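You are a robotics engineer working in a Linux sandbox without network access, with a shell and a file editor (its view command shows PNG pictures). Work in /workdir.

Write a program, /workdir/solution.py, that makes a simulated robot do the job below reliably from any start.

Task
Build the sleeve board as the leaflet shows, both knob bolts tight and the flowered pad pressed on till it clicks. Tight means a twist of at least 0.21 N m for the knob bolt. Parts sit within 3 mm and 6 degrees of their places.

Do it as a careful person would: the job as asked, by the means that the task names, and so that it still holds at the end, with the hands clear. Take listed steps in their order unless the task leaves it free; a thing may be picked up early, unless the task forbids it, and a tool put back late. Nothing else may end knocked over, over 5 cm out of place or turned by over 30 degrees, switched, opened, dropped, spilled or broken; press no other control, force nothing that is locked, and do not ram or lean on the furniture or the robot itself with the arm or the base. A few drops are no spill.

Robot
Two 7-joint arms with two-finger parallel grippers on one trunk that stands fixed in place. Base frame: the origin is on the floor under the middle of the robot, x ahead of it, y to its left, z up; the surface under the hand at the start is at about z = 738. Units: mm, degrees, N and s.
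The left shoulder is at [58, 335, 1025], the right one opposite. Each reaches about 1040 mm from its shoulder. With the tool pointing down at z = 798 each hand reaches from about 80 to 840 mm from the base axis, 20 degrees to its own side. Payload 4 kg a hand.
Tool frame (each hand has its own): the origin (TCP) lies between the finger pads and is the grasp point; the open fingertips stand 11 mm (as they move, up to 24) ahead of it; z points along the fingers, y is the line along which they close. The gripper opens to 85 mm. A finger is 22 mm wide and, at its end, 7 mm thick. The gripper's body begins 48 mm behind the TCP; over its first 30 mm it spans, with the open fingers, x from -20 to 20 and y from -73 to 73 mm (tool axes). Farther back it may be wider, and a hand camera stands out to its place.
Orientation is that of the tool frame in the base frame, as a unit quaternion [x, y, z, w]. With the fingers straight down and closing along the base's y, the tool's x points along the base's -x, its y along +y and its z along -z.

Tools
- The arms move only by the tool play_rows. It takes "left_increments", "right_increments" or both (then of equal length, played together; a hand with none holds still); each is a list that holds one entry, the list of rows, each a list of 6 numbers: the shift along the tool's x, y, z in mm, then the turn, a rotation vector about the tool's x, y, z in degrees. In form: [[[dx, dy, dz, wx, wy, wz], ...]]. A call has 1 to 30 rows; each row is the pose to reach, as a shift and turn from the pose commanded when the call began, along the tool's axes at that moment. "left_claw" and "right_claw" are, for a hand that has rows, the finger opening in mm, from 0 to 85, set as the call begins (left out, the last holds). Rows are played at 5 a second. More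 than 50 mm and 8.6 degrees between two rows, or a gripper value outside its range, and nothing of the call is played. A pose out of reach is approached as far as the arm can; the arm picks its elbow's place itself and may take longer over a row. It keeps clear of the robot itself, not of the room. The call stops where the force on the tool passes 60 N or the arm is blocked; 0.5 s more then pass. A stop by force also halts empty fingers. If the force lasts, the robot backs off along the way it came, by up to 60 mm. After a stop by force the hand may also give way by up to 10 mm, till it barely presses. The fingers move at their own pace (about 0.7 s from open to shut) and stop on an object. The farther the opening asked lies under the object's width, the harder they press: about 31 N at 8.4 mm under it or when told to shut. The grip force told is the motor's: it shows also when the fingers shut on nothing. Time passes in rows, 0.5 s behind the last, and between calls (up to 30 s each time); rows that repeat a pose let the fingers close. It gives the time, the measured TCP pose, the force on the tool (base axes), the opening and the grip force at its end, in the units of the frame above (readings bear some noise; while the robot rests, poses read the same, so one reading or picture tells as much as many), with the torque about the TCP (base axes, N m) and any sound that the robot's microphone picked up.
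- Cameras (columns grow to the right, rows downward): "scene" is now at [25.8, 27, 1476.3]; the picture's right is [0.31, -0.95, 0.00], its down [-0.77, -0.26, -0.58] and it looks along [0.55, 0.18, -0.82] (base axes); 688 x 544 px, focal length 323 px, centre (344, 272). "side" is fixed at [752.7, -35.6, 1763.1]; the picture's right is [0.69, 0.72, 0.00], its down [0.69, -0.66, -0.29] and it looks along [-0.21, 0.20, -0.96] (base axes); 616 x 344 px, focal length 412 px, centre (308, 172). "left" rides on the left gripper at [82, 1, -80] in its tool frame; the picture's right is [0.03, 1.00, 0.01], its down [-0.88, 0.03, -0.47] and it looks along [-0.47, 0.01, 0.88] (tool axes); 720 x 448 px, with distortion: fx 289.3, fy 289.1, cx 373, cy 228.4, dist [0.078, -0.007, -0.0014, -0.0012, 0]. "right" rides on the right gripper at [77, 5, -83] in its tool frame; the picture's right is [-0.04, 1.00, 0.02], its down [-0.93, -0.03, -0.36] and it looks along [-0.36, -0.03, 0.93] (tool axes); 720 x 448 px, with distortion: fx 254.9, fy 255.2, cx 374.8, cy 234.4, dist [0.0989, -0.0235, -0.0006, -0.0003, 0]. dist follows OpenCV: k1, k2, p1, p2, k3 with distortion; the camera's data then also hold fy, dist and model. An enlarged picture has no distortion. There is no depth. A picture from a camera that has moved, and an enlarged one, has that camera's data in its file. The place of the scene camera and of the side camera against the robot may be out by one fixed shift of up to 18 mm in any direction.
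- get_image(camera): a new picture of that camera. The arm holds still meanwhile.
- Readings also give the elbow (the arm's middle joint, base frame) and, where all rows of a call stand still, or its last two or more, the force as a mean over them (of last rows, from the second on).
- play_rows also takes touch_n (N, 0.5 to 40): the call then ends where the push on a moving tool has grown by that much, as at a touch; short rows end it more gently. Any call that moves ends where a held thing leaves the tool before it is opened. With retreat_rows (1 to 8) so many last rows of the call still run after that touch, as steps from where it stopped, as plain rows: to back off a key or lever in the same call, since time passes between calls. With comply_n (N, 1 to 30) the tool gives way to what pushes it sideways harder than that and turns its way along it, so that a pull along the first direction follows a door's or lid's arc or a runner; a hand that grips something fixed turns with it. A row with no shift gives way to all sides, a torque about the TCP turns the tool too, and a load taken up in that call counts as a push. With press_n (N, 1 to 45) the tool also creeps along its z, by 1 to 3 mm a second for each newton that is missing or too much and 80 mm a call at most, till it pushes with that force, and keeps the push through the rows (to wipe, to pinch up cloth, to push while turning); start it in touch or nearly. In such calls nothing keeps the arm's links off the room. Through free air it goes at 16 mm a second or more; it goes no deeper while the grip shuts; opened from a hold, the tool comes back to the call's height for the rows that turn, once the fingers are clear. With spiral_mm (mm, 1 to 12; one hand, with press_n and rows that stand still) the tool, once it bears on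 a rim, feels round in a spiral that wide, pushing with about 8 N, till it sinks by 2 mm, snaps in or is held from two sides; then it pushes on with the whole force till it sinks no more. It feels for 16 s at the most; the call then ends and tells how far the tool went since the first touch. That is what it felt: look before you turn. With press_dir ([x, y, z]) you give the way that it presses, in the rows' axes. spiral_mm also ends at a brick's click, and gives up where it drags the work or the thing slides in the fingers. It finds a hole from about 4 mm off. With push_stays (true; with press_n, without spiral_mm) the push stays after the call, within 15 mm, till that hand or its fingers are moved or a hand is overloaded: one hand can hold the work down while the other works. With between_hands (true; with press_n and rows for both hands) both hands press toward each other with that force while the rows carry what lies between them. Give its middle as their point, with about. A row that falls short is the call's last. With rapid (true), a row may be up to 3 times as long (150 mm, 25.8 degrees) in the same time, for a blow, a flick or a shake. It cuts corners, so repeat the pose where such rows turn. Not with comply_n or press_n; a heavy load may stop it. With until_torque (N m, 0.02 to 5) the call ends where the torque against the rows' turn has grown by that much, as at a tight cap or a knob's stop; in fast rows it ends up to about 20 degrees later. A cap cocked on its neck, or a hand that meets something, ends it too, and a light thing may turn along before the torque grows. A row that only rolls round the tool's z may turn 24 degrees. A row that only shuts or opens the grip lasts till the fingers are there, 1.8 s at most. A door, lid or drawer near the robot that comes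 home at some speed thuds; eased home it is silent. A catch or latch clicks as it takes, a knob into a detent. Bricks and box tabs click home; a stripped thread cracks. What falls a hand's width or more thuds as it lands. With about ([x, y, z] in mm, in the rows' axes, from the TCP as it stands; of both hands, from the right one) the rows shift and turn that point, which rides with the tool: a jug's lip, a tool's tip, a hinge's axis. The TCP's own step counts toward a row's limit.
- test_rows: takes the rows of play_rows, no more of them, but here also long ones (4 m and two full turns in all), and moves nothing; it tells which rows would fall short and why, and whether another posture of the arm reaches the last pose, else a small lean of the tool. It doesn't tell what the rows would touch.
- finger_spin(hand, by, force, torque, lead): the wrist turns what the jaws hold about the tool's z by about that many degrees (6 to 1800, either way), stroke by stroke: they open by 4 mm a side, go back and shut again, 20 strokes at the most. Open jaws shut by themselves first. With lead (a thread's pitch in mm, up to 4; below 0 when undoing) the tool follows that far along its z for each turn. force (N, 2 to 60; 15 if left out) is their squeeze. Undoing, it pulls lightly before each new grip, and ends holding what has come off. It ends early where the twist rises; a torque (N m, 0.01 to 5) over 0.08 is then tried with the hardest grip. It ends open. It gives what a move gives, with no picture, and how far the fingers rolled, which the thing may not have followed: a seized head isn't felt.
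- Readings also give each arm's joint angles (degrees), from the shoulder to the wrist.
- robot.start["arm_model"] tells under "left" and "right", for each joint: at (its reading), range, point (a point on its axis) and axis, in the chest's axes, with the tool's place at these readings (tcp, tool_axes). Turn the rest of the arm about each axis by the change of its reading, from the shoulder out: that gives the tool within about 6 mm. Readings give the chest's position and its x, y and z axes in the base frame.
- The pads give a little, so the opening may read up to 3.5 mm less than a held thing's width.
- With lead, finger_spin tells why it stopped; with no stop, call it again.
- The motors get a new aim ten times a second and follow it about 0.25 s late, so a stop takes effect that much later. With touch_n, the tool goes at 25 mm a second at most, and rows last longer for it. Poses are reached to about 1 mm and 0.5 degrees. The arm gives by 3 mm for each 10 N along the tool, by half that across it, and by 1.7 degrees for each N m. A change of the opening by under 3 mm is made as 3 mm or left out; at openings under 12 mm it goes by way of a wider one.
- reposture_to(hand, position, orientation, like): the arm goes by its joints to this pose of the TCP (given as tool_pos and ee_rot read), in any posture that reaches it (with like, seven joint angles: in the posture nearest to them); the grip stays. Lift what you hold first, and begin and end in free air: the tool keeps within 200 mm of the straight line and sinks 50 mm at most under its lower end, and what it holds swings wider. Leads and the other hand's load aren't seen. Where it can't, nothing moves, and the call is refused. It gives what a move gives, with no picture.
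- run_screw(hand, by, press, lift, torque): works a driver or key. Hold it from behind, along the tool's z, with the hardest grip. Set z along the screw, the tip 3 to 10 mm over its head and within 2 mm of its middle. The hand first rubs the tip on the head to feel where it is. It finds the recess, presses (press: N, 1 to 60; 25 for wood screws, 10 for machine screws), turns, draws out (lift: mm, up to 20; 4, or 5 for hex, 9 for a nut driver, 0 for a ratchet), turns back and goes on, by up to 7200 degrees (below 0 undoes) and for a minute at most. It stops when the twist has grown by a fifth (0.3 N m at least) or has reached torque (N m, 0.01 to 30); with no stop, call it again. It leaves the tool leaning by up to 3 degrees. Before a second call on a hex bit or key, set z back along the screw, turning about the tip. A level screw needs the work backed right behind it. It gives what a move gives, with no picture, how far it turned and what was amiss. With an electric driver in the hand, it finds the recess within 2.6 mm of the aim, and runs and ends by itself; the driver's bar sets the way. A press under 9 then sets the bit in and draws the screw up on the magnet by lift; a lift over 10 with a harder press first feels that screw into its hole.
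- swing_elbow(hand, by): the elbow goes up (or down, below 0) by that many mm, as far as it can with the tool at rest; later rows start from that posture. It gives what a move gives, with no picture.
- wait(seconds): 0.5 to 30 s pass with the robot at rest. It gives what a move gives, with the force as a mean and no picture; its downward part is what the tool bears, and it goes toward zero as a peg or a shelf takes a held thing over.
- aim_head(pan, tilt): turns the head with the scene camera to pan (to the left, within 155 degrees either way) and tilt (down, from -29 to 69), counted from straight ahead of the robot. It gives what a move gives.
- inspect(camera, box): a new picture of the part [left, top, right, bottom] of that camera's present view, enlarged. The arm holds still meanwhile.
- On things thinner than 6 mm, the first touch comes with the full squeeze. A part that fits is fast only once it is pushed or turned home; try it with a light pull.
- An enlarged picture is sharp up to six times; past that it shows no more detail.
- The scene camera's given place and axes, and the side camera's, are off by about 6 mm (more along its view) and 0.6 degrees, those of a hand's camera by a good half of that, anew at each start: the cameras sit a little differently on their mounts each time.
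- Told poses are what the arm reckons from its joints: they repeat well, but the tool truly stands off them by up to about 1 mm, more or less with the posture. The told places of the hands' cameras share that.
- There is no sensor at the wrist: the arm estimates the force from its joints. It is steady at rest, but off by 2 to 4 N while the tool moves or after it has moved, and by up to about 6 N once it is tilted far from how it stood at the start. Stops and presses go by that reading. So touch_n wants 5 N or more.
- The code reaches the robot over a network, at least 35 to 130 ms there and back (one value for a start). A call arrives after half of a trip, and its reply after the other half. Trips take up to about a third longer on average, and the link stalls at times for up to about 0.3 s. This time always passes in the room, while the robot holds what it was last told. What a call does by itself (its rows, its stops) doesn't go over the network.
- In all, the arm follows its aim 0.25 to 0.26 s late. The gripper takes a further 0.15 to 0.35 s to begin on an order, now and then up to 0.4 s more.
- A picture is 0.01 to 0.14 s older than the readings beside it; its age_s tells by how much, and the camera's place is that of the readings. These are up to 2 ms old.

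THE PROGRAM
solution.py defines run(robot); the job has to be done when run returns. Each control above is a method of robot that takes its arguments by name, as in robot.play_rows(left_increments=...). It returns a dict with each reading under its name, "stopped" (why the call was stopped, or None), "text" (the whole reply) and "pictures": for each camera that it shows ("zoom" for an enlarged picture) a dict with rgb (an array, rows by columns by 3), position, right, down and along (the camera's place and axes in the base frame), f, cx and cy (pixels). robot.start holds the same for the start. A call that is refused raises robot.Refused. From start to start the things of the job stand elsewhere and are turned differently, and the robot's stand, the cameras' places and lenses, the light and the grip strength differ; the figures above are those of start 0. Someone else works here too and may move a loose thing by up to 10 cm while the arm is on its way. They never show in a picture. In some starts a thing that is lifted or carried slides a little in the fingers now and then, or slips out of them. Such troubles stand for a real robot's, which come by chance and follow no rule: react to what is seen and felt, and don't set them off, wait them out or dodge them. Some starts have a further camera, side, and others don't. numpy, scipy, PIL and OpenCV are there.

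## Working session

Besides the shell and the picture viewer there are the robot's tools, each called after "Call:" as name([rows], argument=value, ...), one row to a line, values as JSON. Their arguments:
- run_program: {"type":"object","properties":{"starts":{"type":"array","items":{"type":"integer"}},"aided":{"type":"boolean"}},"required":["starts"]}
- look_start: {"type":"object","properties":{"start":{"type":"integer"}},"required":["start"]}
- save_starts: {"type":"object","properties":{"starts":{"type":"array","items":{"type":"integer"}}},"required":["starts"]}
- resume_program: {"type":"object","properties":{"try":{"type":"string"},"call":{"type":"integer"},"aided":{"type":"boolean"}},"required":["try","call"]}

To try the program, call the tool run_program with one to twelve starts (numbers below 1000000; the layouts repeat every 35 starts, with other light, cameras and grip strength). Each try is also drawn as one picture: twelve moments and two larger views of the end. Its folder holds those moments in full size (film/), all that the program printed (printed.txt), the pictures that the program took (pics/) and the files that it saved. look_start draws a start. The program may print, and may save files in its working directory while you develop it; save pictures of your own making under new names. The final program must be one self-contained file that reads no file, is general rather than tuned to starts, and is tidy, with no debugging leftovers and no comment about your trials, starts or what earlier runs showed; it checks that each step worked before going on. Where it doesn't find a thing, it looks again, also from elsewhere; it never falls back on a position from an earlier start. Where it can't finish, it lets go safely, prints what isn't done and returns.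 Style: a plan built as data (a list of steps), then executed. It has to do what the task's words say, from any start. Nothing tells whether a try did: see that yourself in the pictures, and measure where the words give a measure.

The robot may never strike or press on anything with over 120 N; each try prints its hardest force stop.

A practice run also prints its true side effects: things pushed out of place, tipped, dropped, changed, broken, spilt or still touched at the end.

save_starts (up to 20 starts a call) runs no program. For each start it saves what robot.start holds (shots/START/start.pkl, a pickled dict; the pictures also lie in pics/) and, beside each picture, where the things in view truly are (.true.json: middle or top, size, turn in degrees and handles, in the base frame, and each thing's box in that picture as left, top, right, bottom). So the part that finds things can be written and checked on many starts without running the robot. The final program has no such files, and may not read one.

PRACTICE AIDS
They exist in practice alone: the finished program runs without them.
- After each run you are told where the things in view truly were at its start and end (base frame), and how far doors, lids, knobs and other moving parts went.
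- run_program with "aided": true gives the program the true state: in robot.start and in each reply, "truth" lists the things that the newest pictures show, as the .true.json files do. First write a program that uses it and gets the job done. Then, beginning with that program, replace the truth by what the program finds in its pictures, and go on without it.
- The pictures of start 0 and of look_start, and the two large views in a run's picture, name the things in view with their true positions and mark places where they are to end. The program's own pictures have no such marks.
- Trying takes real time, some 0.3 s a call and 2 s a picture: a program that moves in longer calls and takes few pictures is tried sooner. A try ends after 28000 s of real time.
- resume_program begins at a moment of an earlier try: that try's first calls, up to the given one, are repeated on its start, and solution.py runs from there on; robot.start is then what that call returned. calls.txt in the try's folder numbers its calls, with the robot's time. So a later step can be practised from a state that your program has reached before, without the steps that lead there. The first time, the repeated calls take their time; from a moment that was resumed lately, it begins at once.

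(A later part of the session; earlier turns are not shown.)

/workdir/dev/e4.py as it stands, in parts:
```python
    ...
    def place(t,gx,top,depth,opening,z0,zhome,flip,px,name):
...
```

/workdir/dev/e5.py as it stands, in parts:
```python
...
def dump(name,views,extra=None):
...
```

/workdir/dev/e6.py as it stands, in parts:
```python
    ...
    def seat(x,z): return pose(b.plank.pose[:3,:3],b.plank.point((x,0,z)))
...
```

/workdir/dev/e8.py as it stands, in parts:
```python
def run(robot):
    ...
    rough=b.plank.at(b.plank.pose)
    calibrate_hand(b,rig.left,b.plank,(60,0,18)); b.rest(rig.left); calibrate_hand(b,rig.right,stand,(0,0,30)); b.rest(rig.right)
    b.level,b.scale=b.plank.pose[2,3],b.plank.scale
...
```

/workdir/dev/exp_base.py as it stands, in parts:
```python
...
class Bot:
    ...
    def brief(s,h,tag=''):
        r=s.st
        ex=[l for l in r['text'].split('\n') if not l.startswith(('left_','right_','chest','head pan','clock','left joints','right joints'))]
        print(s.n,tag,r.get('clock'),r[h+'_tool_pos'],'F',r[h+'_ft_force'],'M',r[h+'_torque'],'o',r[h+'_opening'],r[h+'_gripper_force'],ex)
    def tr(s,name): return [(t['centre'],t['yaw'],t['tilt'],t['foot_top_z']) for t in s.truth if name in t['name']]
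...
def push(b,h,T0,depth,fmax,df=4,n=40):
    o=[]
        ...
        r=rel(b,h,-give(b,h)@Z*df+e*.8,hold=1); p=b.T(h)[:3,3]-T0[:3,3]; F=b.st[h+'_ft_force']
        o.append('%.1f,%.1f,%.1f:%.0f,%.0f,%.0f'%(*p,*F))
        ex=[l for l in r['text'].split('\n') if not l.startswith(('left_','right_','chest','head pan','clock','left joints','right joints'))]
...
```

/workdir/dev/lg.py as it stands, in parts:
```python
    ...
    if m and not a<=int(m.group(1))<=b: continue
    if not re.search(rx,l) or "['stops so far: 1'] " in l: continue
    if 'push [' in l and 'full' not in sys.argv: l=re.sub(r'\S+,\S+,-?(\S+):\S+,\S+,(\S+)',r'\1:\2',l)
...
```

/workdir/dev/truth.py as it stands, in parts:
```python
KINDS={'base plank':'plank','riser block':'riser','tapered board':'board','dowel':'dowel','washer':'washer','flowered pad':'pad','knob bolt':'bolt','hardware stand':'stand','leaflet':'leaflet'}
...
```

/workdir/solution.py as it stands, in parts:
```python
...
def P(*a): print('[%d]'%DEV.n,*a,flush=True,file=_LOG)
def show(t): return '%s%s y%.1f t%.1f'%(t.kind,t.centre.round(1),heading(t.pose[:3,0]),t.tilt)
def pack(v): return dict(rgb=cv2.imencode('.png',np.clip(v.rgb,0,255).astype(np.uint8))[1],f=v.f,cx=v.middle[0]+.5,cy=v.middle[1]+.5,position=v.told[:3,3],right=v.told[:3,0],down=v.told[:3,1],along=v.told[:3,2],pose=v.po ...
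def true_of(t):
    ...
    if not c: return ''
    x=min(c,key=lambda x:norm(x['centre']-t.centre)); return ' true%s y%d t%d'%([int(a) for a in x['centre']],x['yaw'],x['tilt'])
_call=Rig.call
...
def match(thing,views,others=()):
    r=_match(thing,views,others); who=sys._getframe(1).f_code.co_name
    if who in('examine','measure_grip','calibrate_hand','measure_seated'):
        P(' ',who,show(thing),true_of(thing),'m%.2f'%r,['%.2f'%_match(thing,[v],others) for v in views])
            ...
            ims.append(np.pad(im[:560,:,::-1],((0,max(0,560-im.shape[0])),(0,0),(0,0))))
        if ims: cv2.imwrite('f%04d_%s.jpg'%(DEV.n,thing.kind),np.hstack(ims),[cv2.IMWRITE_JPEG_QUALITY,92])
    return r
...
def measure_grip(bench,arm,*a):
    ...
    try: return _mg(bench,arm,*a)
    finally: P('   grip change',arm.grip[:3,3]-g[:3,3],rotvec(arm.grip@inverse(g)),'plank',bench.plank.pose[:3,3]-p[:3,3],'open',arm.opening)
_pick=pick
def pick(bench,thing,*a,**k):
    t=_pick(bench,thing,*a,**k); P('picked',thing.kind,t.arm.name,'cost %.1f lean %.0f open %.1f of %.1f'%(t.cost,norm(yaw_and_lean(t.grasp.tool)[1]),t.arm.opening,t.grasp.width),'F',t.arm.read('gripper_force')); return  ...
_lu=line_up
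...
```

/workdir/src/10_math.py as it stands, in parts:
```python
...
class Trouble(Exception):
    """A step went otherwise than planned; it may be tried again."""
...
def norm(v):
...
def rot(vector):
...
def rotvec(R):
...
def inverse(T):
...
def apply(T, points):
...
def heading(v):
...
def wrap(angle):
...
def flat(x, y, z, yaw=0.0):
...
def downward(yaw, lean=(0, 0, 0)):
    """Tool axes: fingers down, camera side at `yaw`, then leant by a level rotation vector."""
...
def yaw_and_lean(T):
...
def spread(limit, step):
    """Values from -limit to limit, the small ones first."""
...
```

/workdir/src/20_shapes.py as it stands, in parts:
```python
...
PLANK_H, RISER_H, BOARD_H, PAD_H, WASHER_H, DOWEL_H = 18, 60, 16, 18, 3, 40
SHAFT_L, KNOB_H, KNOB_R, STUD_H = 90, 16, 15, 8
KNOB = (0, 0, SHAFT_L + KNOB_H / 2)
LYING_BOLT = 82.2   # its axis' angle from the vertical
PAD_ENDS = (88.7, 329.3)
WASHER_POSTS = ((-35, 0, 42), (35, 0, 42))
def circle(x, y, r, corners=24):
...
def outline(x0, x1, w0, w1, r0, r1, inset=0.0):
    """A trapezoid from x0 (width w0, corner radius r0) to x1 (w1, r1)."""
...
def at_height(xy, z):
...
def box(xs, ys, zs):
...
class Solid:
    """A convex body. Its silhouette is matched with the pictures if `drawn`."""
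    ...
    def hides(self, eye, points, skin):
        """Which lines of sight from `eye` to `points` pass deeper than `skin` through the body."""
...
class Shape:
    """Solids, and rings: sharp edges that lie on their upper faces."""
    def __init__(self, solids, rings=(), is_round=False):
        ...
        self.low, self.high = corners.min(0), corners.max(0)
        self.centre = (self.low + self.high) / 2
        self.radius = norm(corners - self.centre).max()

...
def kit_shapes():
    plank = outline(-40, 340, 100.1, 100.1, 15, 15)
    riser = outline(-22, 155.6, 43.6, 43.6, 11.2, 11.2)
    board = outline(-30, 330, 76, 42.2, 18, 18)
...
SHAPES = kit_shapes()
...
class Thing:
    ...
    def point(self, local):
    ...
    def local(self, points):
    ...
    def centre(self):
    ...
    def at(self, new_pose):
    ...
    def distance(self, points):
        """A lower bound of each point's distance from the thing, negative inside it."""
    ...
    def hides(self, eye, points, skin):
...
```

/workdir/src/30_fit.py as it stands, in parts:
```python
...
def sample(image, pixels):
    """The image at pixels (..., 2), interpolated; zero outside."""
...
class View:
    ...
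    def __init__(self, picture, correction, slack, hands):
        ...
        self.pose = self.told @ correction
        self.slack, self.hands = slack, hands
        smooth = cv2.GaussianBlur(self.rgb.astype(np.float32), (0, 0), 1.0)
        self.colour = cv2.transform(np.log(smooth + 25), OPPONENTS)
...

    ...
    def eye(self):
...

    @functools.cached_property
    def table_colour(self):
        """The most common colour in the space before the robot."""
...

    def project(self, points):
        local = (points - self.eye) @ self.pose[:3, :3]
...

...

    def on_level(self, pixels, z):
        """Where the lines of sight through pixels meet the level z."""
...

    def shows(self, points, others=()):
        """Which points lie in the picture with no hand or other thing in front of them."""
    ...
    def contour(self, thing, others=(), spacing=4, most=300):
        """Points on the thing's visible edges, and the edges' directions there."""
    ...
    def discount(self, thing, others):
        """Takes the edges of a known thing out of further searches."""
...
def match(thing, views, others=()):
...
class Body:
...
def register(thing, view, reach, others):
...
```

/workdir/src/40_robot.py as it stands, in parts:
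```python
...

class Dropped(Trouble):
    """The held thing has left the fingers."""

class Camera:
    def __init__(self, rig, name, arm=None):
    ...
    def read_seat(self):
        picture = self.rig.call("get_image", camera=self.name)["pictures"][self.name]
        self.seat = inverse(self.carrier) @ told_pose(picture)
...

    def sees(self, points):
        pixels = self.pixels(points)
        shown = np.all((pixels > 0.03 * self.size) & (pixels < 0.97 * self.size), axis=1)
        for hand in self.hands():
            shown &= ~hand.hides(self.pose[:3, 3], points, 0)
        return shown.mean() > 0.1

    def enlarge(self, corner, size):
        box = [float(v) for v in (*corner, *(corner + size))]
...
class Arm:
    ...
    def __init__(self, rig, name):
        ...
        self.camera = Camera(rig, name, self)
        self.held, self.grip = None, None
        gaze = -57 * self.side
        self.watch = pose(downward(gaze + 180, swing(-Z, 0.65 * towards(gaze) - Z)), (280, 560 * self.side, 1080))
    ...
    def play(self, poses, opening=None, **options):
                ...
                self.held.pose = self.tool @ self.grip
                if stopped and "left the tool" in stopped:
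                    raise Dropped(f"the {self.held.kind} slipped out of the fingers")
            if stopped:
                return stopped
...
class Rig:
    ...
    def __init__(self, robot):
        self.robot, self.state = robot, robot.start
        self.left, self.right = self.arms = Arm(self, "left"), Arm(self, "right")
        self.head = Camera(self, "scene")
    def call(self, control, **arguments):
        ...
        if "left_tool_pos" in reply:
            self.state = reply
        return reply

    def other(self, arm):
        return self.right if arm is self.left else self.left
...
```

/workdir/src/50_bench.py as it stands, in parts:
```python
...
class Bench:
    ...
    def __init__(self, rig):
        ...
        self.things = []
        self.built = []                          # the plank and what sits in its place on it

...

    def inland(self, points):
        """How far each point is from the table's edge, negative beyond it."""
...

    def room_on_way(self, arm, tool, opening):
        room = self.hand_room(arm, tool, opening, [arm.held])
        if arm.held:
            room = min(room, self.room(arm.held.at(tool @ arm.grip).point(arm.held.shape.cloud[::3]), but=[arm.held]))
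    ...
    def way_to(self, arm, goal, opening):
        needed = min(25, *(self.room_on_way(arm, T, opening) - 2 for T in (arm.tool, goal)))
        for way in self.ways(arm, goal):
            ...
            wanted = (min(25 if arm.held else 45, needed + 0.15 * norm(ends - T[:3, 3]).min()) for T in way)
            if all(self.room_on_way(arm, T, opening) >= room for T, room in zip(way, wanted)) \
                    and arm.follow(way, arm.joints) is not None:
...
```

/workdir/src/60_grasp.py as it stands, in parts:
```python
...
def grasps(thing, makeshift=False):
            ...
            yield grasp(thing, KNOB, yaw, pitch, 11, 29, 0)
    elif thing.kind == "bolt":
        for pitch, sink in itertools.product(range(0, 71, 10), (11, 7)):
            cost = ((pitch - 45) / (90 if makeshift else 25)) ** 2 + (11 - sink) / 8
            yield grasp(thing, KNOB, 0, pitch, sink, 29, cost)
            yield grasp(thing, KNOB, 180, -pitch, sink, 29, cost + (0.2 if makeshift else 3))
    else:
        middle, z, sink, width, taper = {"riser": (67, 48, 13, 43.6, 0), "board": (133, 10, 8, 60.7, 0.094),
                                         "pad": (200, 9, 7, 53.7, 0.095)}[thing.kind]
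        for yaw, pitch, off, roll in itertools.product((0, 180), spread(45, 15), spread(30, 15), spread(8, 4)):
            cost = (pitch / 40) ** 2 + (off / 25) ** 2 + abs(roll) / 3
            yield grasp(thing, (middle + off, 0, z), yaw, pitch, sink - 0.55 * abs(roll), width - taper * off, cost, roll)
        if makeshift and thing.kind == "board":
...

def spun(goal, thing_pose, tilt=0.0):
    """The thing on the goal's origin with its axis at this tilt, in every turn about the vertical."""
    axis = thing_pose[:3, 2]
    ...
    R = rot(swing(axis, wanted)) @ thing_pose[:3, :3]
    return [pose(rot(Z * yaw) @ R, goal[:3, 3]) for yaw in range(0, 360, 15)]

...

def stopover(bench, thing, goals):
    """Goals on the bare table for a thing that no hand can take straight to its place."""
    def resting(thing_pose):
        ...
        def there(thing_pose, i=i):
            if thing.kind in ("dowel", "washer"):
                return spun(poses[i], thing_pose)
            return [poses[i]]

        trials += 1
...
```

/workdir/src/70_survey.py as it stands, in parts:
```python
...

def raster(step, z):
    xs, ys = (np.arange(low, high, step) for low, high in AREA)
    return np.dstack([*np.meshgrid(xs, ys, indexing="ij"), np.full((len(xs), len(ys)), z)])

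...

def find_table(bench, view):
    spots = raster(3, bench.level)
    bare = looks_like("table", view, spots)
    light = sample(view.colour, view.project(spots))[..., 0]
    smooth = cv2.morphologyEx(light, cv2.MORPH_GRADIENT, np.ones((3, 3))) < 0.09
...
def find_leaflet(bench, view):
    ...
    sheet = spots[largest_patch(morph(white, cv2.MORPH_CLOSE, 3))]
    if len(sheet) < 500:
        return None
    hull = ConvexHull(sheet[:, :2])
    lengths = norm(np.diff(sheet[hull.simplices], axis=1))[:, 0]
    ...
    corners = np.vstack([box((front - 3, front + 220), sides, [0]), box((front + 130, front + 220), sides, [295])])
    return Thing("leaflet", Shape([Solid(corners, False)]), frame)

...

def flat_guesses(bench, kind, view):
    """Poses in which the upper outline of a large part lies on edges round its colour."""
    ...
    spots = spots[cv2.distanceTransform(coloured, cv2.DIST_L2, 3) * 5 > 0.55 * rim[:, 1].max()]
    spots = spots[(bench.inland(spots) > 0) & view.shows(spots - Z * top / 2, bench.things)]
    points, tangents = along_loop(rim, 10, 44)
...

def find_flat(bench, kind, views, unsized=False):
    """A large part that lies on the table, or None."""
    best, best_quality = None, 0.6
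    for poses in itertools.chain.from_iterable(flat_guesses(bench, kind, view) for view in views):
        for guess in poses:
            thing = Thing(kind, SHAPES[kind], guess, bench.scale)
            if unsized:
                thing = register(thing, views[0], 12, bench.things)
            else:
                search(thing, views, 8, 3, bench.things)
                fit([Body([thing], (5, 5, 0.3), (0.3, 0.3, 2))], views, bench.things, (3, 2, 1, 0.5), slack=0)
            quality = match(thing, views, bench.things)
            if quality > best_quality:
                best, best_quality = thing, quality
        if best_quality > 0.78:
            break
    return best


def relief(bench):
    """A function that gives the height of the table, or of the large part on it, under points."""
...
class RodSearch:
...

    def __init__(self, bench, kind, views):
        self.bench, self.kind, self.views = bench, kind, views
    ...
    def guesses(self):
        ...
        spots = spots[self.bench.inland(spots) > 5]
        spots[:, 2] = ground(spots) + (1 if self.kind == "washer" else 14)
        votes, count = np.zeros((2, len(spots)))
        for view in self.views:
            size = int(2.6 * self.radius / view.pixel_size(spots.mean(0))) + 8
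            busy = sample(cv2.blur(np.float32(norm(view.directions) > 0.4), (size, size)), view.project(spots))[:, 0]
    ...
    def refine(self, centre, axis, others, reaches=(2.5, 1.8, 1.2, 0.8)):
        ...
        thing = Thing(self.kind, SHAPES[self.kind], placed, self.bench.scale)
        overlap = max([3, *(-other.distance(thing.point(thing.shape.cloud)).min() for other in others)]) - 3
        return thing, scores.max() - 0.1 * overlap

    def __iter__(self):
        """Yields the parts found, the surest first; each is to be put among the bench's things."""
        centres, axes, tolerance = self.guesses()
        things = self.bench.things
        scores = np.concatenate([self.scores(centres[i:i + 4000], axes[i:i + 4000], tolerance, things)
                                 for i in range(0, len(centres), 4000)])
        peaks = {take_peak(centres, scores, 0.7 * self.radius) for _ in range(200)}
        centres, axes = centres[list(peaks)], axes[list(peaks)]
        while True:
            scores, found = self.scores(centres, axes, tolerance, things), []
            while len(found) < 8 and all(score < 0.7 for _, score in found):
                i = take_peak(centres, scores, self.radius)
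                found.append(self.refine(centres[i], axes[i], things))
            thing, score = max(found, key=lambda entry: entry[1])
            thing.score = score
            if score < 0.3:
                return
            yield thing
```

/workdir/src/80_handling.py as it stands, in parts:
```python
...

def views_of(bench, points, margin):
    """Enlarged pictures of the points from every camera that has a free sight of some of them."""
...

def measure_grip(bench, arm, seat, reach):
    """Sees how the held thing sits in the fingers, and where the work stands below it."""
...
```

```bash
cd /workdir && python3 - <<'E'
def edit(f,*pairs):
    s=open(f).read()
    for a,b in pairs:
        if isinstance(a,tuple): a=s[s.index(a[0]):s.index(a[1],s.index(a[0])) if a[1] else None]
        assert a in s,(f,a[:60]); s=s.replace(a,b)
    open(f,'w').write(s)
import inspect
open('dev/ed.py','w').write('''def edit(f,*pairs):
    f='/workdir/'+f; s=open(f).read()
    for a,b in pairs:
        if isinstance(a,tuple): a=s[s.index(a[0]):s.index(a[1],s.index(a[0])) if a[1] else None]
        assert a in s,(f,a[:60]); s=s.replace(a,b)
    open(f,'w').write(s)
''')
edit('src/20_shapes.py',("100.1, 100.1","100.35, 100.35"),("(88.7, 329.3)","(88.7, 329.5)"),("outline(-22, 155.6, 43.6, 43.6,","outline(-22, 155.9, 43.7, 43.7,"),
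("        self.centre = (self.low + self.high) / 2\n","        self.centre = (self.low + self.high) / 2 * (Z if is_round else 1)\n"))
edit('src/30_fit.py',(("    @functools.cached_property\n    def table_colour","    def project("),'''    def learn_table_colour(self, spots, others=()):
        """Takes the most common colour at these spots for that of the table."""
        spots = spots[self.shows(spots, others)]
        if len(spots) < 10:
            raise Trouble("the table is not in view")
        colours = sample(self.colour, self.project(spots[::len(spots) // 600 + 1]))
        alike = norm((colours[:, None] - colours) * (0.5, 1, 1)) < 0.05
        self.table_colour = colours[alike[alike.sum(1).argmax()]].mean(0)

'''),("        self.slack, self.hands = slack, hands\n","        self.slack, self.hands, self.table_colour = slack, hands, None\n"),
(("    def on_level(","    def shows("),""))
edit('src/40_robot.py',
('''                if stopped and "left the tool" in stopped:
                    raise Dropped(f"the {self.held.kind} slipped out of the fingers")
''','''                if "left the tool" in (stopped or "") or self.opening < 1:
                    lost, self.held = self.held, None
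                    raise Trouble(f"the {lost.kind} slipped out of the fingers")
'''),(("class Dropped","class Camera"),""),
("        self.held, self.grip = None, None\n","        self.held = None\n        self.grip = self.taken_at = None         # the held thing in the tool frame; the tool as it took it\n"),
("        self.robot, self.state = robot, robot.start\n","        self.robot, self.state, self.sounds = robot, robot.start, []\n"),
("            self.state = reply\n","            self.state = reply\n        if reply.get(\"heard\"):\n            self.sounds.append(str(reply[\"heard\"]))\n"),
(("    def sees(self","    def enlarge("),'''    def sees(self, points):
        pixels = self.pixels(points)
        shown = np.all((pixels > 0.03 * self.size) & (pixels < 0.97 * self.size), axis=1)
        for hand in self.hands():
            shown &= ~hand.hides(self.pose[:3, 3], points, 0)
        return shown.mean() > 0.1

'''))
edit('src/50_bench.py',
(("        self.built = []  ","    def inland("),'''        self.plank = None
        self.seated = {}                         # the parts that sit on the plank, by their seats

    @property
    def built(self):
        return [self.plank, *self.seated.values()] if self.plank else []

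    def loose(self, *kinds):
        return [thing for thing in self.things if thing.kind in kinds and thing not in self.built]

    def besides(self, *things):
        return [other for other in self.things if other not in things]

    def on_plank(self, x, z):
        return pose(self.plank.pose[:3, :3], self.plank.point((x, 0, z)))

'''),
(("    def room_on_way(","        if arm.held:"),'''    def room_on_way(self, arm, tool, opening, other_arm):
        room = self.hand_room(arm, tool, opening, [arm.held])
        room = min(room, other_arm.distance(apply(tool, arm.outside(opening)[0][::7])).min())
'''),
('''        needed = min(25, *(self.room_on_way(arm, T, opening) - 2''','''        other_arm = self.rig.other(arm).body()
        needed = min(25, *(self.room_on_way(arm, T, opening, other_arm) - 2'''),
("self.room_on_way(arm, T, opening) >= room","self.room_on_way(arm, T, opening, other_arm) >= room"))
edit('src/60_grasp.py',
(('''    elif thing.kind == "bolt":
''','''    else:
        middle'''),'''    elif thing.kind == "bolt":
        for pitch, sink, off in itertools.product(range(-60 if makeshift else 0, 71, 10), (11, 7), (0, 5)):
            cost = (pitch / 80 if makeshift else (pitch - 45) / 25) ** 2 + (11 - sink) / 8 + off / 8
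            yield grasp(thing, KNOB - Z * off, 0, pitch, sink, 29, cost)
            yield grasp(thing, KNOB - Z * off, 180, -pitch, sink, 29, cost + (0.2 if makeshift else 3))
        crown = thing.local(thing.point(KNOB) + Z * 9)
        for pitch, way in itertools.product(spread(60, 15), (1, -1) if makeshift else ()):
            yield grasp(thing, crown, 90 * way, pitch, 3.5, KNOB_H, 0.8 + (pitch / 80) ** 2, way * (thing.tilt - 90))
            if -50 < pitch < 20:
                yield grasp(thing, (0, 0, 66), 90 - 90 * way, way * pitch, 4, 5.7, 1 + (pitch / 80) ** 2)
'''),
('''def spun(goal, thing_pose, tilt=0.0):
    """The thing on the goal's origin with its axis at this tilt, in every turn about the vertical."""''','''def spun(goal, thing_pose, tilt=0.0, turns=range(0, 360, 15)):
    """The thing on the goal's origin with its axis at this tilt, in these turns about the vertical."""'''),
("goal[:3, 3]) for yaw in range(0, 360, 15)]","goal[:3, 3]) for yaw in turns]"),
('''def stopover(bench, thing, goals):
    """Goals on the bare table for a thing that no hand can take straight to its place."""''','''def stopover(bench, thing, goals):
    """Goals on the bare table from which a hand can take the thing on to its place, or None."""'''),
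('''            if thing.kind in ("dowel", "washer"):
                return spun(poses[i], thing_pose)
            return [poses[i]]
''','''            if thing.kind == "bolt":
                return spun(poses[i], thing_pose, LYING_BOLT, [heading(poses[i, :3, 2]) - heading(thing_pose[:3, 2])])
            return spun(poses[i], thing_pose) if thing.shape.is_round else [poses[i]]
'''))
edit('src/70_survey.py',
('''

def raster(''','''SURE = {"dowel": 0.6, "washer": 0.72, "bolt": 0.57}     # scores that need no closer look


def raster('''),
('''def find_table(bench, view):
    spots = raster(3, bench.level)
''','''def find_table(bench, view):
    view.learn_table_colour(box(range(380, 800, 25), range(-350, 450, 25), [bench.level]))
    spots = raster(3, bench.level)
'''),
("    if len(sheet) < 500:\n        return None\n","    if len(sheet) < 500:\n        return\n"),
('''    return Thing("leaflet", Shape([Solid(corners, False)]), frame)''','''    bench.things.append(Thing("leaflet", Shape([Solid(corners, False)]), frame))'''),
("def flat_guesses(bench, kind, view):","def flat_guesses(bench, kind, view, others):"),
("view.shows(spots - Z * top / 2, bench.things)","view.shows(spots - Z * top / 2, others)"),
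(("def find_flat(","def relief("),'''def find_flat(bench, kind, views, unsized=False):
    """Adds a large part that lies on the table to the bench's things, if the views show it."""
    best, best_quality = None, 0.6
    for view, poses in ((view, poses) for view in views for poses in flat_guesses(bench, kind, view, bench.things)):
        for guess in poses:
            thing = Thing(kind, SHAPES[kind], guess, bench.scale)
            if unsized:
                thing = register(thing, view, 12, bench.things)
            else:
                search(thing, [view], 8, 3, bench.things)
                fit([Body([thing], (5, 5, 0.1), (0.1, 0.1, 2))], [view], bench.things, (3, 2, 1, 0.5), slack=0)
            quality = match(thing, [view], bench.things)
            if quality > best_quality:
                best, best_quality = thing, quality
        if best_quality > 0.78:
            break
    bench.things += [best] * bool(best)


'''),
('''        spots[:, 2] = ground(spots) + (1 if self.kind == "washer" else 14)
''','''        spots[:, 2] = ground(spots) + (1 if self.kind == "washer" else 14)
        for leaflet in self.bench.loose("leaflet"):
            spots = spots[leaflet.distance(spots) > 12]
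'''),
(("        overlap = max([3,",None),'''        overlap = max([3, *(-other.distance(thing.point(thing.shape.cloud)).min() for other in others)]) - 3
        twin = any(other.kind == self.kind and norm(other.centre - thing.centre) < 1.5 * self.radius for other in others)
        return thing, scores.max() - 0.1 * overlap - twin - thing.tilt / 300 * (self.kind == "washer")

    def __iter__(self):
        """Yields likely parts with their scores, the surest first."""
        centres, axes, tolerance = self.guesses()
        things = self.bench.things
        scores = np.concatenate([self.scores(centres[i:i + 4000], axes[i:i + 4000], tolerance, things)
                                 for i in range(0, len(centres), 4000)])
        peaks = np.unique([take_peak(centres, scores, 0.7 * self.radius) for _ in range(200)])
        while len(peaks):
            scores, found = self.scores(centres[peaks], axes[peaks], tolerance, things), []
            while len(found) < 6 and all(score < SURE[self.kind] + 0.1 for _, score, _ in found):
                i = peaks[take_peak(centres[peaks], scores, self.radius)]
                found.append((*self.refine(centres[i], axes[i], things), i))
            thing, score, i = max(found, key=lambda entry: entry[1])
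            if score < 0.3:
                return
            peaks = peaks[norm(centres[peaks] - centres[i]) > 1.5 * self.radius]
            yield thing, score


def settle(bench, thing):
    """Stands a nearly upright round part squarely on what is under it."""
    ground = relief(bench)(thing.point(at_height(circle(0, 0, 3, 6), 0))).max()
    if not thing.lies and abs(thing.pose[2, 3] - ground) < 3.5:
        thing.pose = flat(*thing.centre[:2], ground)


def lacking(bench):
    return [kind for kind, count in KIT.items() if sum(thing.kind == kind for thing in bench.things) < count]


def take_stock(bench, views, leniency=0.0):
    """Adds the lacking things that the views show; returns places that deserve a closer look."""
    spots = raster(20, bench.level)
    for view in views:
        view.learn_table_colour(spots[bench.inland(spots) > 10], bench.things)
    for kind in lacking(bench):
        if kind in LARGE:
            find_flat(bench, kind, views)
    if not bench.loose("leaflet") and not leniency:
        find_leaflet(bench, views[0])
    groups = [[thing] for thing in bench.loose(*LARGE)] + [bench.built]
    fit([Body(group, (1, 1, 0.1), (0, 0, 0.5)) for group in groups], views, bench.things, (4, 3, 2, 1, 0.5))
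    for view, thing in itertools.product(views, bench.things):
        view.discount(thing, bench.things)
    hints = []
    for kind in (kind for kind in lacking(bench) if kind not in LARGE):
        for thing, score in itertools.islice(RodSearch(bench, kind, views), KIT[kind] + 2):
            if score < SURE[kind] - leniency:
                hints.append((SURE[kind] - score, *thing.centre))
                continue
            settle(bench, thing)
            bench.things.append(thing)
            for view in views:
                view.discount(thing, bench.things)
            if kind not in lacking(bench):
                break
    return [np.array(hint[1:]) for hint in sorted(hints)]
'''))
E
cat > src/72_calibrate.py <<'E'


# ---------------------------------------------------------------- looking about

def looking_at(arm, point, yaw, pitch, distance, aside=0):
    """The tool pose that has the point so far ahead of the hand's camera, and so far to its right."""
    R = downward(yaw) @ rot(Y * pitch)
    return pose(R, point - R @ apply(arm.camera.seat, (aside, 0, distance)))


def lookout(bench, arm, point, turn, pitch, distance, aside):
    """A free pose like the one asked for, from which the hand looks down on the point, or None."""
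    yaw = heading(point - arm.shoulder) + turn * arm.side
    for more_pitch, way in itertools.product((0, -20, 20), (1, -1)):
        tool = arm.within_reach(looking_at(arm, point, yaw, pitch + more_pitch, distance, way * aside), 705)
        x, y, z = apply(inverse(tool @ arm.camera.seat), point)
        in_view = abs(x) < 0.8 * z and -0.5 * z < y < 0.2 * z
        if in_view and np.isfinite(arm.strain(tool[None])[0]) and bench.hand_room(arm, tool, 85) > 45:
            return tool
    return None


def views_of(bench, points, margin):
    """Enlarged pictures of the points from every camera that has a free sight of some of them."""
    points = np.atleast_2d(points)
    cameras = (bench.rig.head, *(arm.camera for arm in bench.rig.arms))
    return [camera.look(points, margin) for camera in cameras if camera.sees(points)]


def overview(bench, with_hands=True):
    rig = bench.rig
    for arm in rig.arms:
        bench.rest(arm)
    views = [rig.head.mosaic(box((210, 960), (-560, 660), [bench.level]))]
    for arm in rig.arms if with_hands else ():
        arm.set_fingers(85)
        views.append(arm.camera.mosaic(box((260, 900), (-520 * arm.side, 420 * arm.side), [bench.level]), (2, 2)))
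    return views


def closer_look(bench, point):
    """Two views of the table round a point, by the nearer hand."""
    arm = min(bench.rig.arms, key=lambda arm: norm(point - arm.shoulder))
    bench.rest(bench.rig.other(arm))
    views = []
    for view_from in ((-35, 35, 290, 110), (35, 35, 290, -110)):
        tool = lookout(bench, arm, point, *view_from)
        if tool is not None:
            bench.travel(arm, tool, 85)
            views.append(arm.camera.mosaic(point + box((-150, 150), (-150, 150), [0]), (2, 2)))
    return views


def relocate_work(bench, view):
    """Finds the plank again with all that sits on it."""
    others, on_plank = bench.besides(*bench.built), [inverse(bench.plank.pose) @ part.pose for part in bench.built]

    def move_to(plank_pose):
        for part, relative in zip(bench.built, on_plank):
            part.pose = plank_pose @ relative

    best = 0, bench.plank.pose
    for guess in itertools.chain([best[1]], itertools.chain.from_iterable(flat_guesses(bench, "plank", view, others))):
        move_to(guess)
        search(bench.plank, [view], 8, 3, bench.things)
        move_to(bench.plank.pose)
        fit([Body(bench.built, (5, 5, 0), (0, 0, 2))], [view], others, (3, 2, 1, 0.5), slack=0)
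        best = max(best, (match(bench.plank, [view], bench.things), bench.plank.pose), key=lambda entry: entry[0])
        if best[0] > 0.78:
            break
    move_to(best[1])
    if best[0] < 0.5:
        raise Trouble("the plank is not to be seen")


def survey(bench):
    """Finds all loose things anew, looking from nearer by for those that do not show at once."""
    views = overview(bench)
    bench.things = bench.built + bench.loose("leaflet")
    find_table(bench, views[0])
    relocate_work(bench, views[0])
    hints = take_stock(bench, views)
    regions, visited = list(box((450, 720), (-330, -30, 270, 500), [bench.level])), []
    while set(lacking(bench)) - {"stand"}:
        points = [point for point in hints[:3 * (len(visited) < 4)] + regions if bench.inland(point) > -60
                  and all(norm(point - seen) > 90 for seen in visited)]
        if not points:
            break
        visited.append(points[0])
        views = closer_look(bench, points[0])
        if views:
            take_stock(bench, views, 0.1)


# ---------------------------------------------------------------- measuring the cameras' true places

CALIBRATION_VIEWS = ((-5, 25, 380, 0), (-100, 10, 220, 40), (-60, -15, 260, -110), (-30, 20, 230, 130),
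                     (10, 25, 230, -130), (35, -10, 260, 110), (65, 25, 210, 0), (100, -5, 230, -40))


def calibrate_hand(bench, arm):
    """Looks at a part from several sides; that gives its place, its size and the camera's seat.

    Returns the part as first believed and as measured.
    """
    def lookouts(thing, spot):
        return sum(lookout(bench, arm, thing.point(spot), *view_from) is not None for view_from in CALIBRATION_VIEWS)

    spots = {"plank": (60, 0, PLANK_H), "stand": (0, 0, 30), "board": (60, 0, BOARD_H)}
    rough = max(bench.loose(*spots), key=lambda thing: lookouts(thing, spots[thing.kind]) + (thing.kind == "plank")
                - norm(thing.point(spots[thing.kind]) - arm.shoulder) / 200)
    thing, spot, others = rough.at(rough.pose), np.array(spots[rough.kind]), bench.besides(rough)
    arm.camera.correction = np.eye(4)
    sightings = {}
    for view_from in CALIBRATION_VIEWS:
        tool = lookout(bench, arm, thing.point(spot), *view_from)
        if tool is not None:
            bench.travel(arm, tool, 85)
            view = arm.camera.look(thing.point(spot), 100 if sightings else 190)
            copy = register(thing, view, 24 if sightings else 64, others * bool(sightings))
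            if match(copy, [view]) > 0.6:
                thing = thing if sightings else copy
                sightings[view] = apply(inverse(view.pose), copy.point(spot)) / copy.scale
    while True:
        if len(sightings) < 4:
            raise Trouble(f"the {arm.name} camera does not find the {thing.kind}")
        views = list(sightings)
        rows = np.vstack([np.c_[view.told[:3, :3], view.told[:3, :3] @ sightings[view], -np.eye(3)] for view in views])
        eyes = np.ravel([-view.told[:3, 3] for view in views])
        answer = np.linalg.lstsq(np.vstack([rows, np.eye(3, 7) * 0.15]), np.r_[eyes, 0, 0, 0], rcond=None)[0]
        misses = norm((rows @ answer - eyes).reshape(-1, 3))
        if misses.max() < 5:
            break
        del sightings[views[misses.argmax()]]
    thing.scale = answer[3]
    thing.pose = flat(*answer[4:], heading(thing.pose[:3, 0])) @ pose(p=-spot * thing.scale)
    for view in views:
        view.pose = view.told @ pose(p=answer[:3])
    fit([Body([thing], (5, 5, 5), (0, 0, 1))], views, (), (3.5, 2.5, 1.5, 1, 0.6, 0.4, 0.3), 0.02, (5, 0.4))
    if match(thing, views) < 0.6:
        raise Trouble(f"the pictures of the {thing.kind} disagree")
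    seats = [inverse(view.told) @ view.pose for view in views]
    arm.camera.correction = pose(rot(np.mean([rotvec(T) for T in seats], axis=0)), np.mean(seats, axis=0)[:3, 3])
    bench.rest(arm)
    return rough, thing


def calibrate_head(bench, view, measured):
    """Finds the scene camera's true place from the parts that the hands' cameras have measured."""
    rough, exact = next(iter(measured.items()))
    before, growth = inverse(flat(*rough.pose[:3, 3], heading(rough.pose[:3, 0]))), exact.scale / rough.scale

    def corrected(T):
        return exact.pose @ pose((before @ T)[:3, :3], (before @ T)[:3, 3] * growth)

    view.pose, bodies = corrected(view.pose), []
    for thing in bench.loose(*LARGE):
        T = measured[thing].pose if thing in measured else corrected(thing.pose)
        thing.pose, thing.scale = flat(*T[:2, 3], bench.level, heading(T[:3, 0])), bench.scale
        bodies.append(Body([thing], (0.05, 0.05, 0.05), (0, 0, 0.02)) if thing in measured
                      else Body([thing], (5, 5, 0.05), (0, 0, 1)))
    fit(bodies, [view], (), (5, 4, 3, 2, 1, 0.6, 0.4), mount=(10, 0.7))
    if np.mean([match(thing, [view]) for thing in bench.loose(*LARGE)]) < 0.6:
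        raise Trouble("the scene camera's picture disagrees with those of the hands")
    bench.rig.head.correction = inverse(view.told) @ view.pose


def get_bearings(bench):
    """Finds the table and the large parts, and measures them and the cameras against each other."""
    rig = bench.rig
    bench.things, bench.plank, rig.head.correction = [], None, np.eye(4)
    rig.aim_head(4, 55)
    view = overview(bench, with_hands=False)[0]
    find_table(bench, view)
    for kind in LARGE:
        find_flat(bench, kind, [view], unsized=not bench.things)
        bench.scale = bench.things[0].scale if bench.things else bench.scale
    if not bench.loose("plank"):
        raise Trouble("the plank is not to be seen")
    find_leaflet(bench, view)
    measured = dict(calibrate_hand(bench, arm) for arm in rig.arms)
    weights = [3 if thing.kind == "plank" else 1 for thing in measured]
    bench.level, bench.scale = np.average([(thing.pose[2, 3], thing.scale) for thing in measured.values()], 0, weights)
    calibrate_head(bench, view, measured)
    bench.things = bench.loose(*LARGE)
    bench.plank = bench.loose("plank")[0]
E
cat > dev/e9.py <<'E'

def run(robot):
    rig=Rig(robot); b=Bench(rig); t0=time.time()
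    get_bearings(b); P('level',b.level,b.scale,time.process_time())
    survey(b); P('lacking',lacking(b),time.process_time())
    for a in rig.arms: b.rest(a)
    rig.call('get_image',camera='scene'); tr=list(DEV.truth)+[t for t in robot.start['truth'] if 'stand' in t['name']]; out=[]
    for t in b.things:
        c=[x for x in tr if KINDS.get(x['name'])==t.kind]
        if not c or t.kind=='leaflet': continue
        x=min(c,key=lambda x:norm(x['centre']-t.centre)); d=norm((x['centre']-t.centre)[:2 if t.kind=='stand' else 3]); a=abs(t.tilt-x['tilt'])+(0 if t.shape.is_round else abs(wrap(heading(t.pose[:3,0])-x['yaw'])))
        if d>3.5 or a>4: out.append('%s d%.0f a%.0f'%(t.kind,d,a))
    import resource
    P('RESULT',lacking(b),out,'s%.4f'%(b.scale*380/[x for x in tr if 'plank' in x['name']][0]['size'][0]),'pics',DEV.pics,'cpu %.0f'%time.process_time(),'MB',resource.getrusage(0).ru_maxrss//1024)
E
cat > dev/trace.py <<'E'

# ---- dev tracing
import pickle,time,sys,traceback
np.set_printoptions(precision=2,suppress=True,linewidth=250)
class DEV: n=0; rig=None; truth={}; log=None; bench=None; pics=0; keep=True
_LOG=open('log.txt','w')
def P(*a): print('[%d]'%DEV.n,*a,flush=True,file=_LOG)
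def show(t): return '%s%s y%.1f t%.1f'%(t.kind,t.centre.round(1),heading(t.pose[:3,2 if t.lies else 0]),t.tilt)
def pack(v): return dict(rgb=cv2.imencode('.png',v.rgb)[1],f=v.f,cx=v.middle[0]+.5,cy=v.middle[1]+.5,position=v.told[:3,3],right=v.told[:3,0],down=v.told[:3,1],along=v.told[:3,2],pose=v.pose,slack=v.slack,hands=[(h.pose,[s.corners for s in h.shape.solids]) for h in v.hands])
def state(b): return dict(things=[(t.kind,t.pose,t.scale,t.shape.solids[0].corners if t.kind=='leaflet' else None) for t in b.things],built=[b.things.index(t) for t in b.built],level=b.level,scale=b.scale,edges=b.edges,corr=[c.correction for c in (b.rig.head,b.rig.left.camera,b.rig.right.camera)],held=[(b.things.index(a.held),a.grip,a.tool,a.opening) if a.held else None for a in b.rig.arms])
def true_of(t):
    c=[x for x in DEV.truth if KINDS.get(x['name'])==t.kind]
    if not c: return ''
    x=min(c,key=lambda x:norm(x['centre']-t.centre)); return ' true%s y%d t%d'%([int(a) for a in x['centre']],x['yaw'],x['tilt'])
def wrapf(name,owner=None):
    def deco(w):
        if owner is None and name not in globals(): return
        f=getattr(owner,name) if owner else globals()[name]
        g=lambda *a,**k:w(f,*a,**k)
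        if owner: setattr(owner,name,g)
        else: globals()[name]=g
    return deco
@wrapf('call',Rig)
def _(f,self,control,**k):
    DEV.n+=1; DEV.rig=self; r=f(self,control,**k)
    if 'truth' in r: DEV.truth=r['truth']
    if control=='inspect': DEV.pics+=1
    if control not in('inspect','get_image'):
        ex=[l for l in r['text'].split('\n') if l and not l.startswith(('left_','right_','chest','head pan','clock','left joints','right joints','stops so far')) and 'mean' not in l]
        if ex: P('  !',control,ex)
        if DEV.log is not None:
            a,p0=DEV.log[0]; DEV.log.append('%.1f,%.1f,%.1f:%.0f,%.0f,%.0f'%(*(a.tool[:3,3]-p0),*a.force))
    return r
@wrapf('__init__',Bench)
def _(f,self,rig): f(self,rig); DEV.bench=self
@wrapf('__init__',Trouble)
def _(f,self,*a): f(self,*a); P('TROUBLE',*a,[x.name for x in traceback.extract_stack()[4:-2] if x.name[0] not in '_<'])
@wrapf('push')
def _(f,arm,*a,**k):
    DEV.log=[(arm,arm.tool[:3,3])]; F=arm.force
    try: return f(arm,*a,**k)
    finally: P('  push',np.array(a),F,' '.join(DEV.log[1:])); DEV.log=None
@wrapf('take_stock')
def _(f,b,views,*a):
    pickle.dump(([pack(v) for v in views],state(b)),open('stock%04d.pkl'%DEV.n,'wb')); k=len(b.things)
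    r=f(b,views,*a); P('stock',*map(show,b.things[k:]),'| lacking',lacking(b),'hints',np.array(r).round().tolist()); return r
@wrapf('__iter__',RodSearch)
def _(f,self):
    for t,s in f(self): P('   rod %.2f'%s,show(t)); yield t,s
@wrapf('views_of')
def _(f,b,*a):
    vs=f(b,*a)
    if DEV.keep: pickle.dump(([pack(v) for v in vs],state(b),DEV.truth),open('v%04d.pkl'%DEV.n,'wb'))
    return vs
@wrapf('match')
def _(f,thing,views,others=()):
    r=f(thing,views,others); who=sys._getframe(2).f_code.co_name
    if who in('examine','measure_grip','measure_seated') and thing.kind!='plank' or who=='calibrate_hand' and len(views)>1:
        P(' ',who,show(thing),true_of(thing),'m%.2f'%r,*['%.2f'%f(thing,[v],others) for v in views],*(['s%.4f z%.1f'%(thing.scale,thing.pose[2,3])] if who[0]=='c' else []))
        ims=[]
        for v in views:
            im=v.rgb.copy()
            for t in {thing,*(DEV.bench.built if DEV.bench else [])}:
                for a,b in v.project(v.contour(t,others)[0]): im[int(round(b)),int(round(a))]=(0,255,0) if t is thing else (0,200,255)
            ims.append(np.pad(im[:544,:,::-1],((0,max(0,544-im.shape[0])),(0,0),(0,0))))
        if ims: cv2.imwrite('f%04d_%s.jpg'%(DEV.n,thing.kind),np.hstack(ims),[cv2.IMWRITE_JPEG_QUALITY,92])
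    return r
@wrapf('measure_grip')
def _(f,bench,arm,*a):
    g=arm.grip.copy(); p=bench.plank.pose.copy()
    try: return f(bench,arm,*a)
    finally: P('   grip change',arm.grip[:3,3]-g[:3,3],rotvec(arm.grip@inverse(g)),'plank',bench.plank.pose[:3,3]-p[:3,3],'open',arm.opening)
@wrapf('measure_seated')
def _(f,*a):
    r=f(*a); P('   seated',r); return r
@wrapf('press')
def _(f,*a):
    r=f(*a); P('   pressed',r); return r
@wrapf('pick')
def _(f,bench,thing,*a,**k):
    t=f(bench,thing,*a,**k); P('picked',thing.kind,t.arm.name,'cost %.1f lean %.0f open %.1f of %.1f'%(t.cost,norm(yaw_and_lean(t.grasp.tool)[1]),t.arm.opening,t.grasp.width),'F',t.arm.read('gripper_force'),k or ''); return t
if 'PLAN' in globals():
    def traced(i,step,f):
        def g(b,*a):
            P('STEP',i,step.text,'cpu %.0f'%time.process_time()); pickle.dump(state(b),open('state%04d_%02d.pkl'%(DEV.n,i),'wb'))
            try: return f(b,*a)
            except Trouble: raise
            except Exception: P('CRASH',traceback.format_exc()); raise
        return g
    for i,step in enumerate(PLAN): step.action=traced(i,step,step.action)
E
dev/mk.sh dev/truth.py dev/trace.py dev/e9.py
```

```text
(no output)
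```

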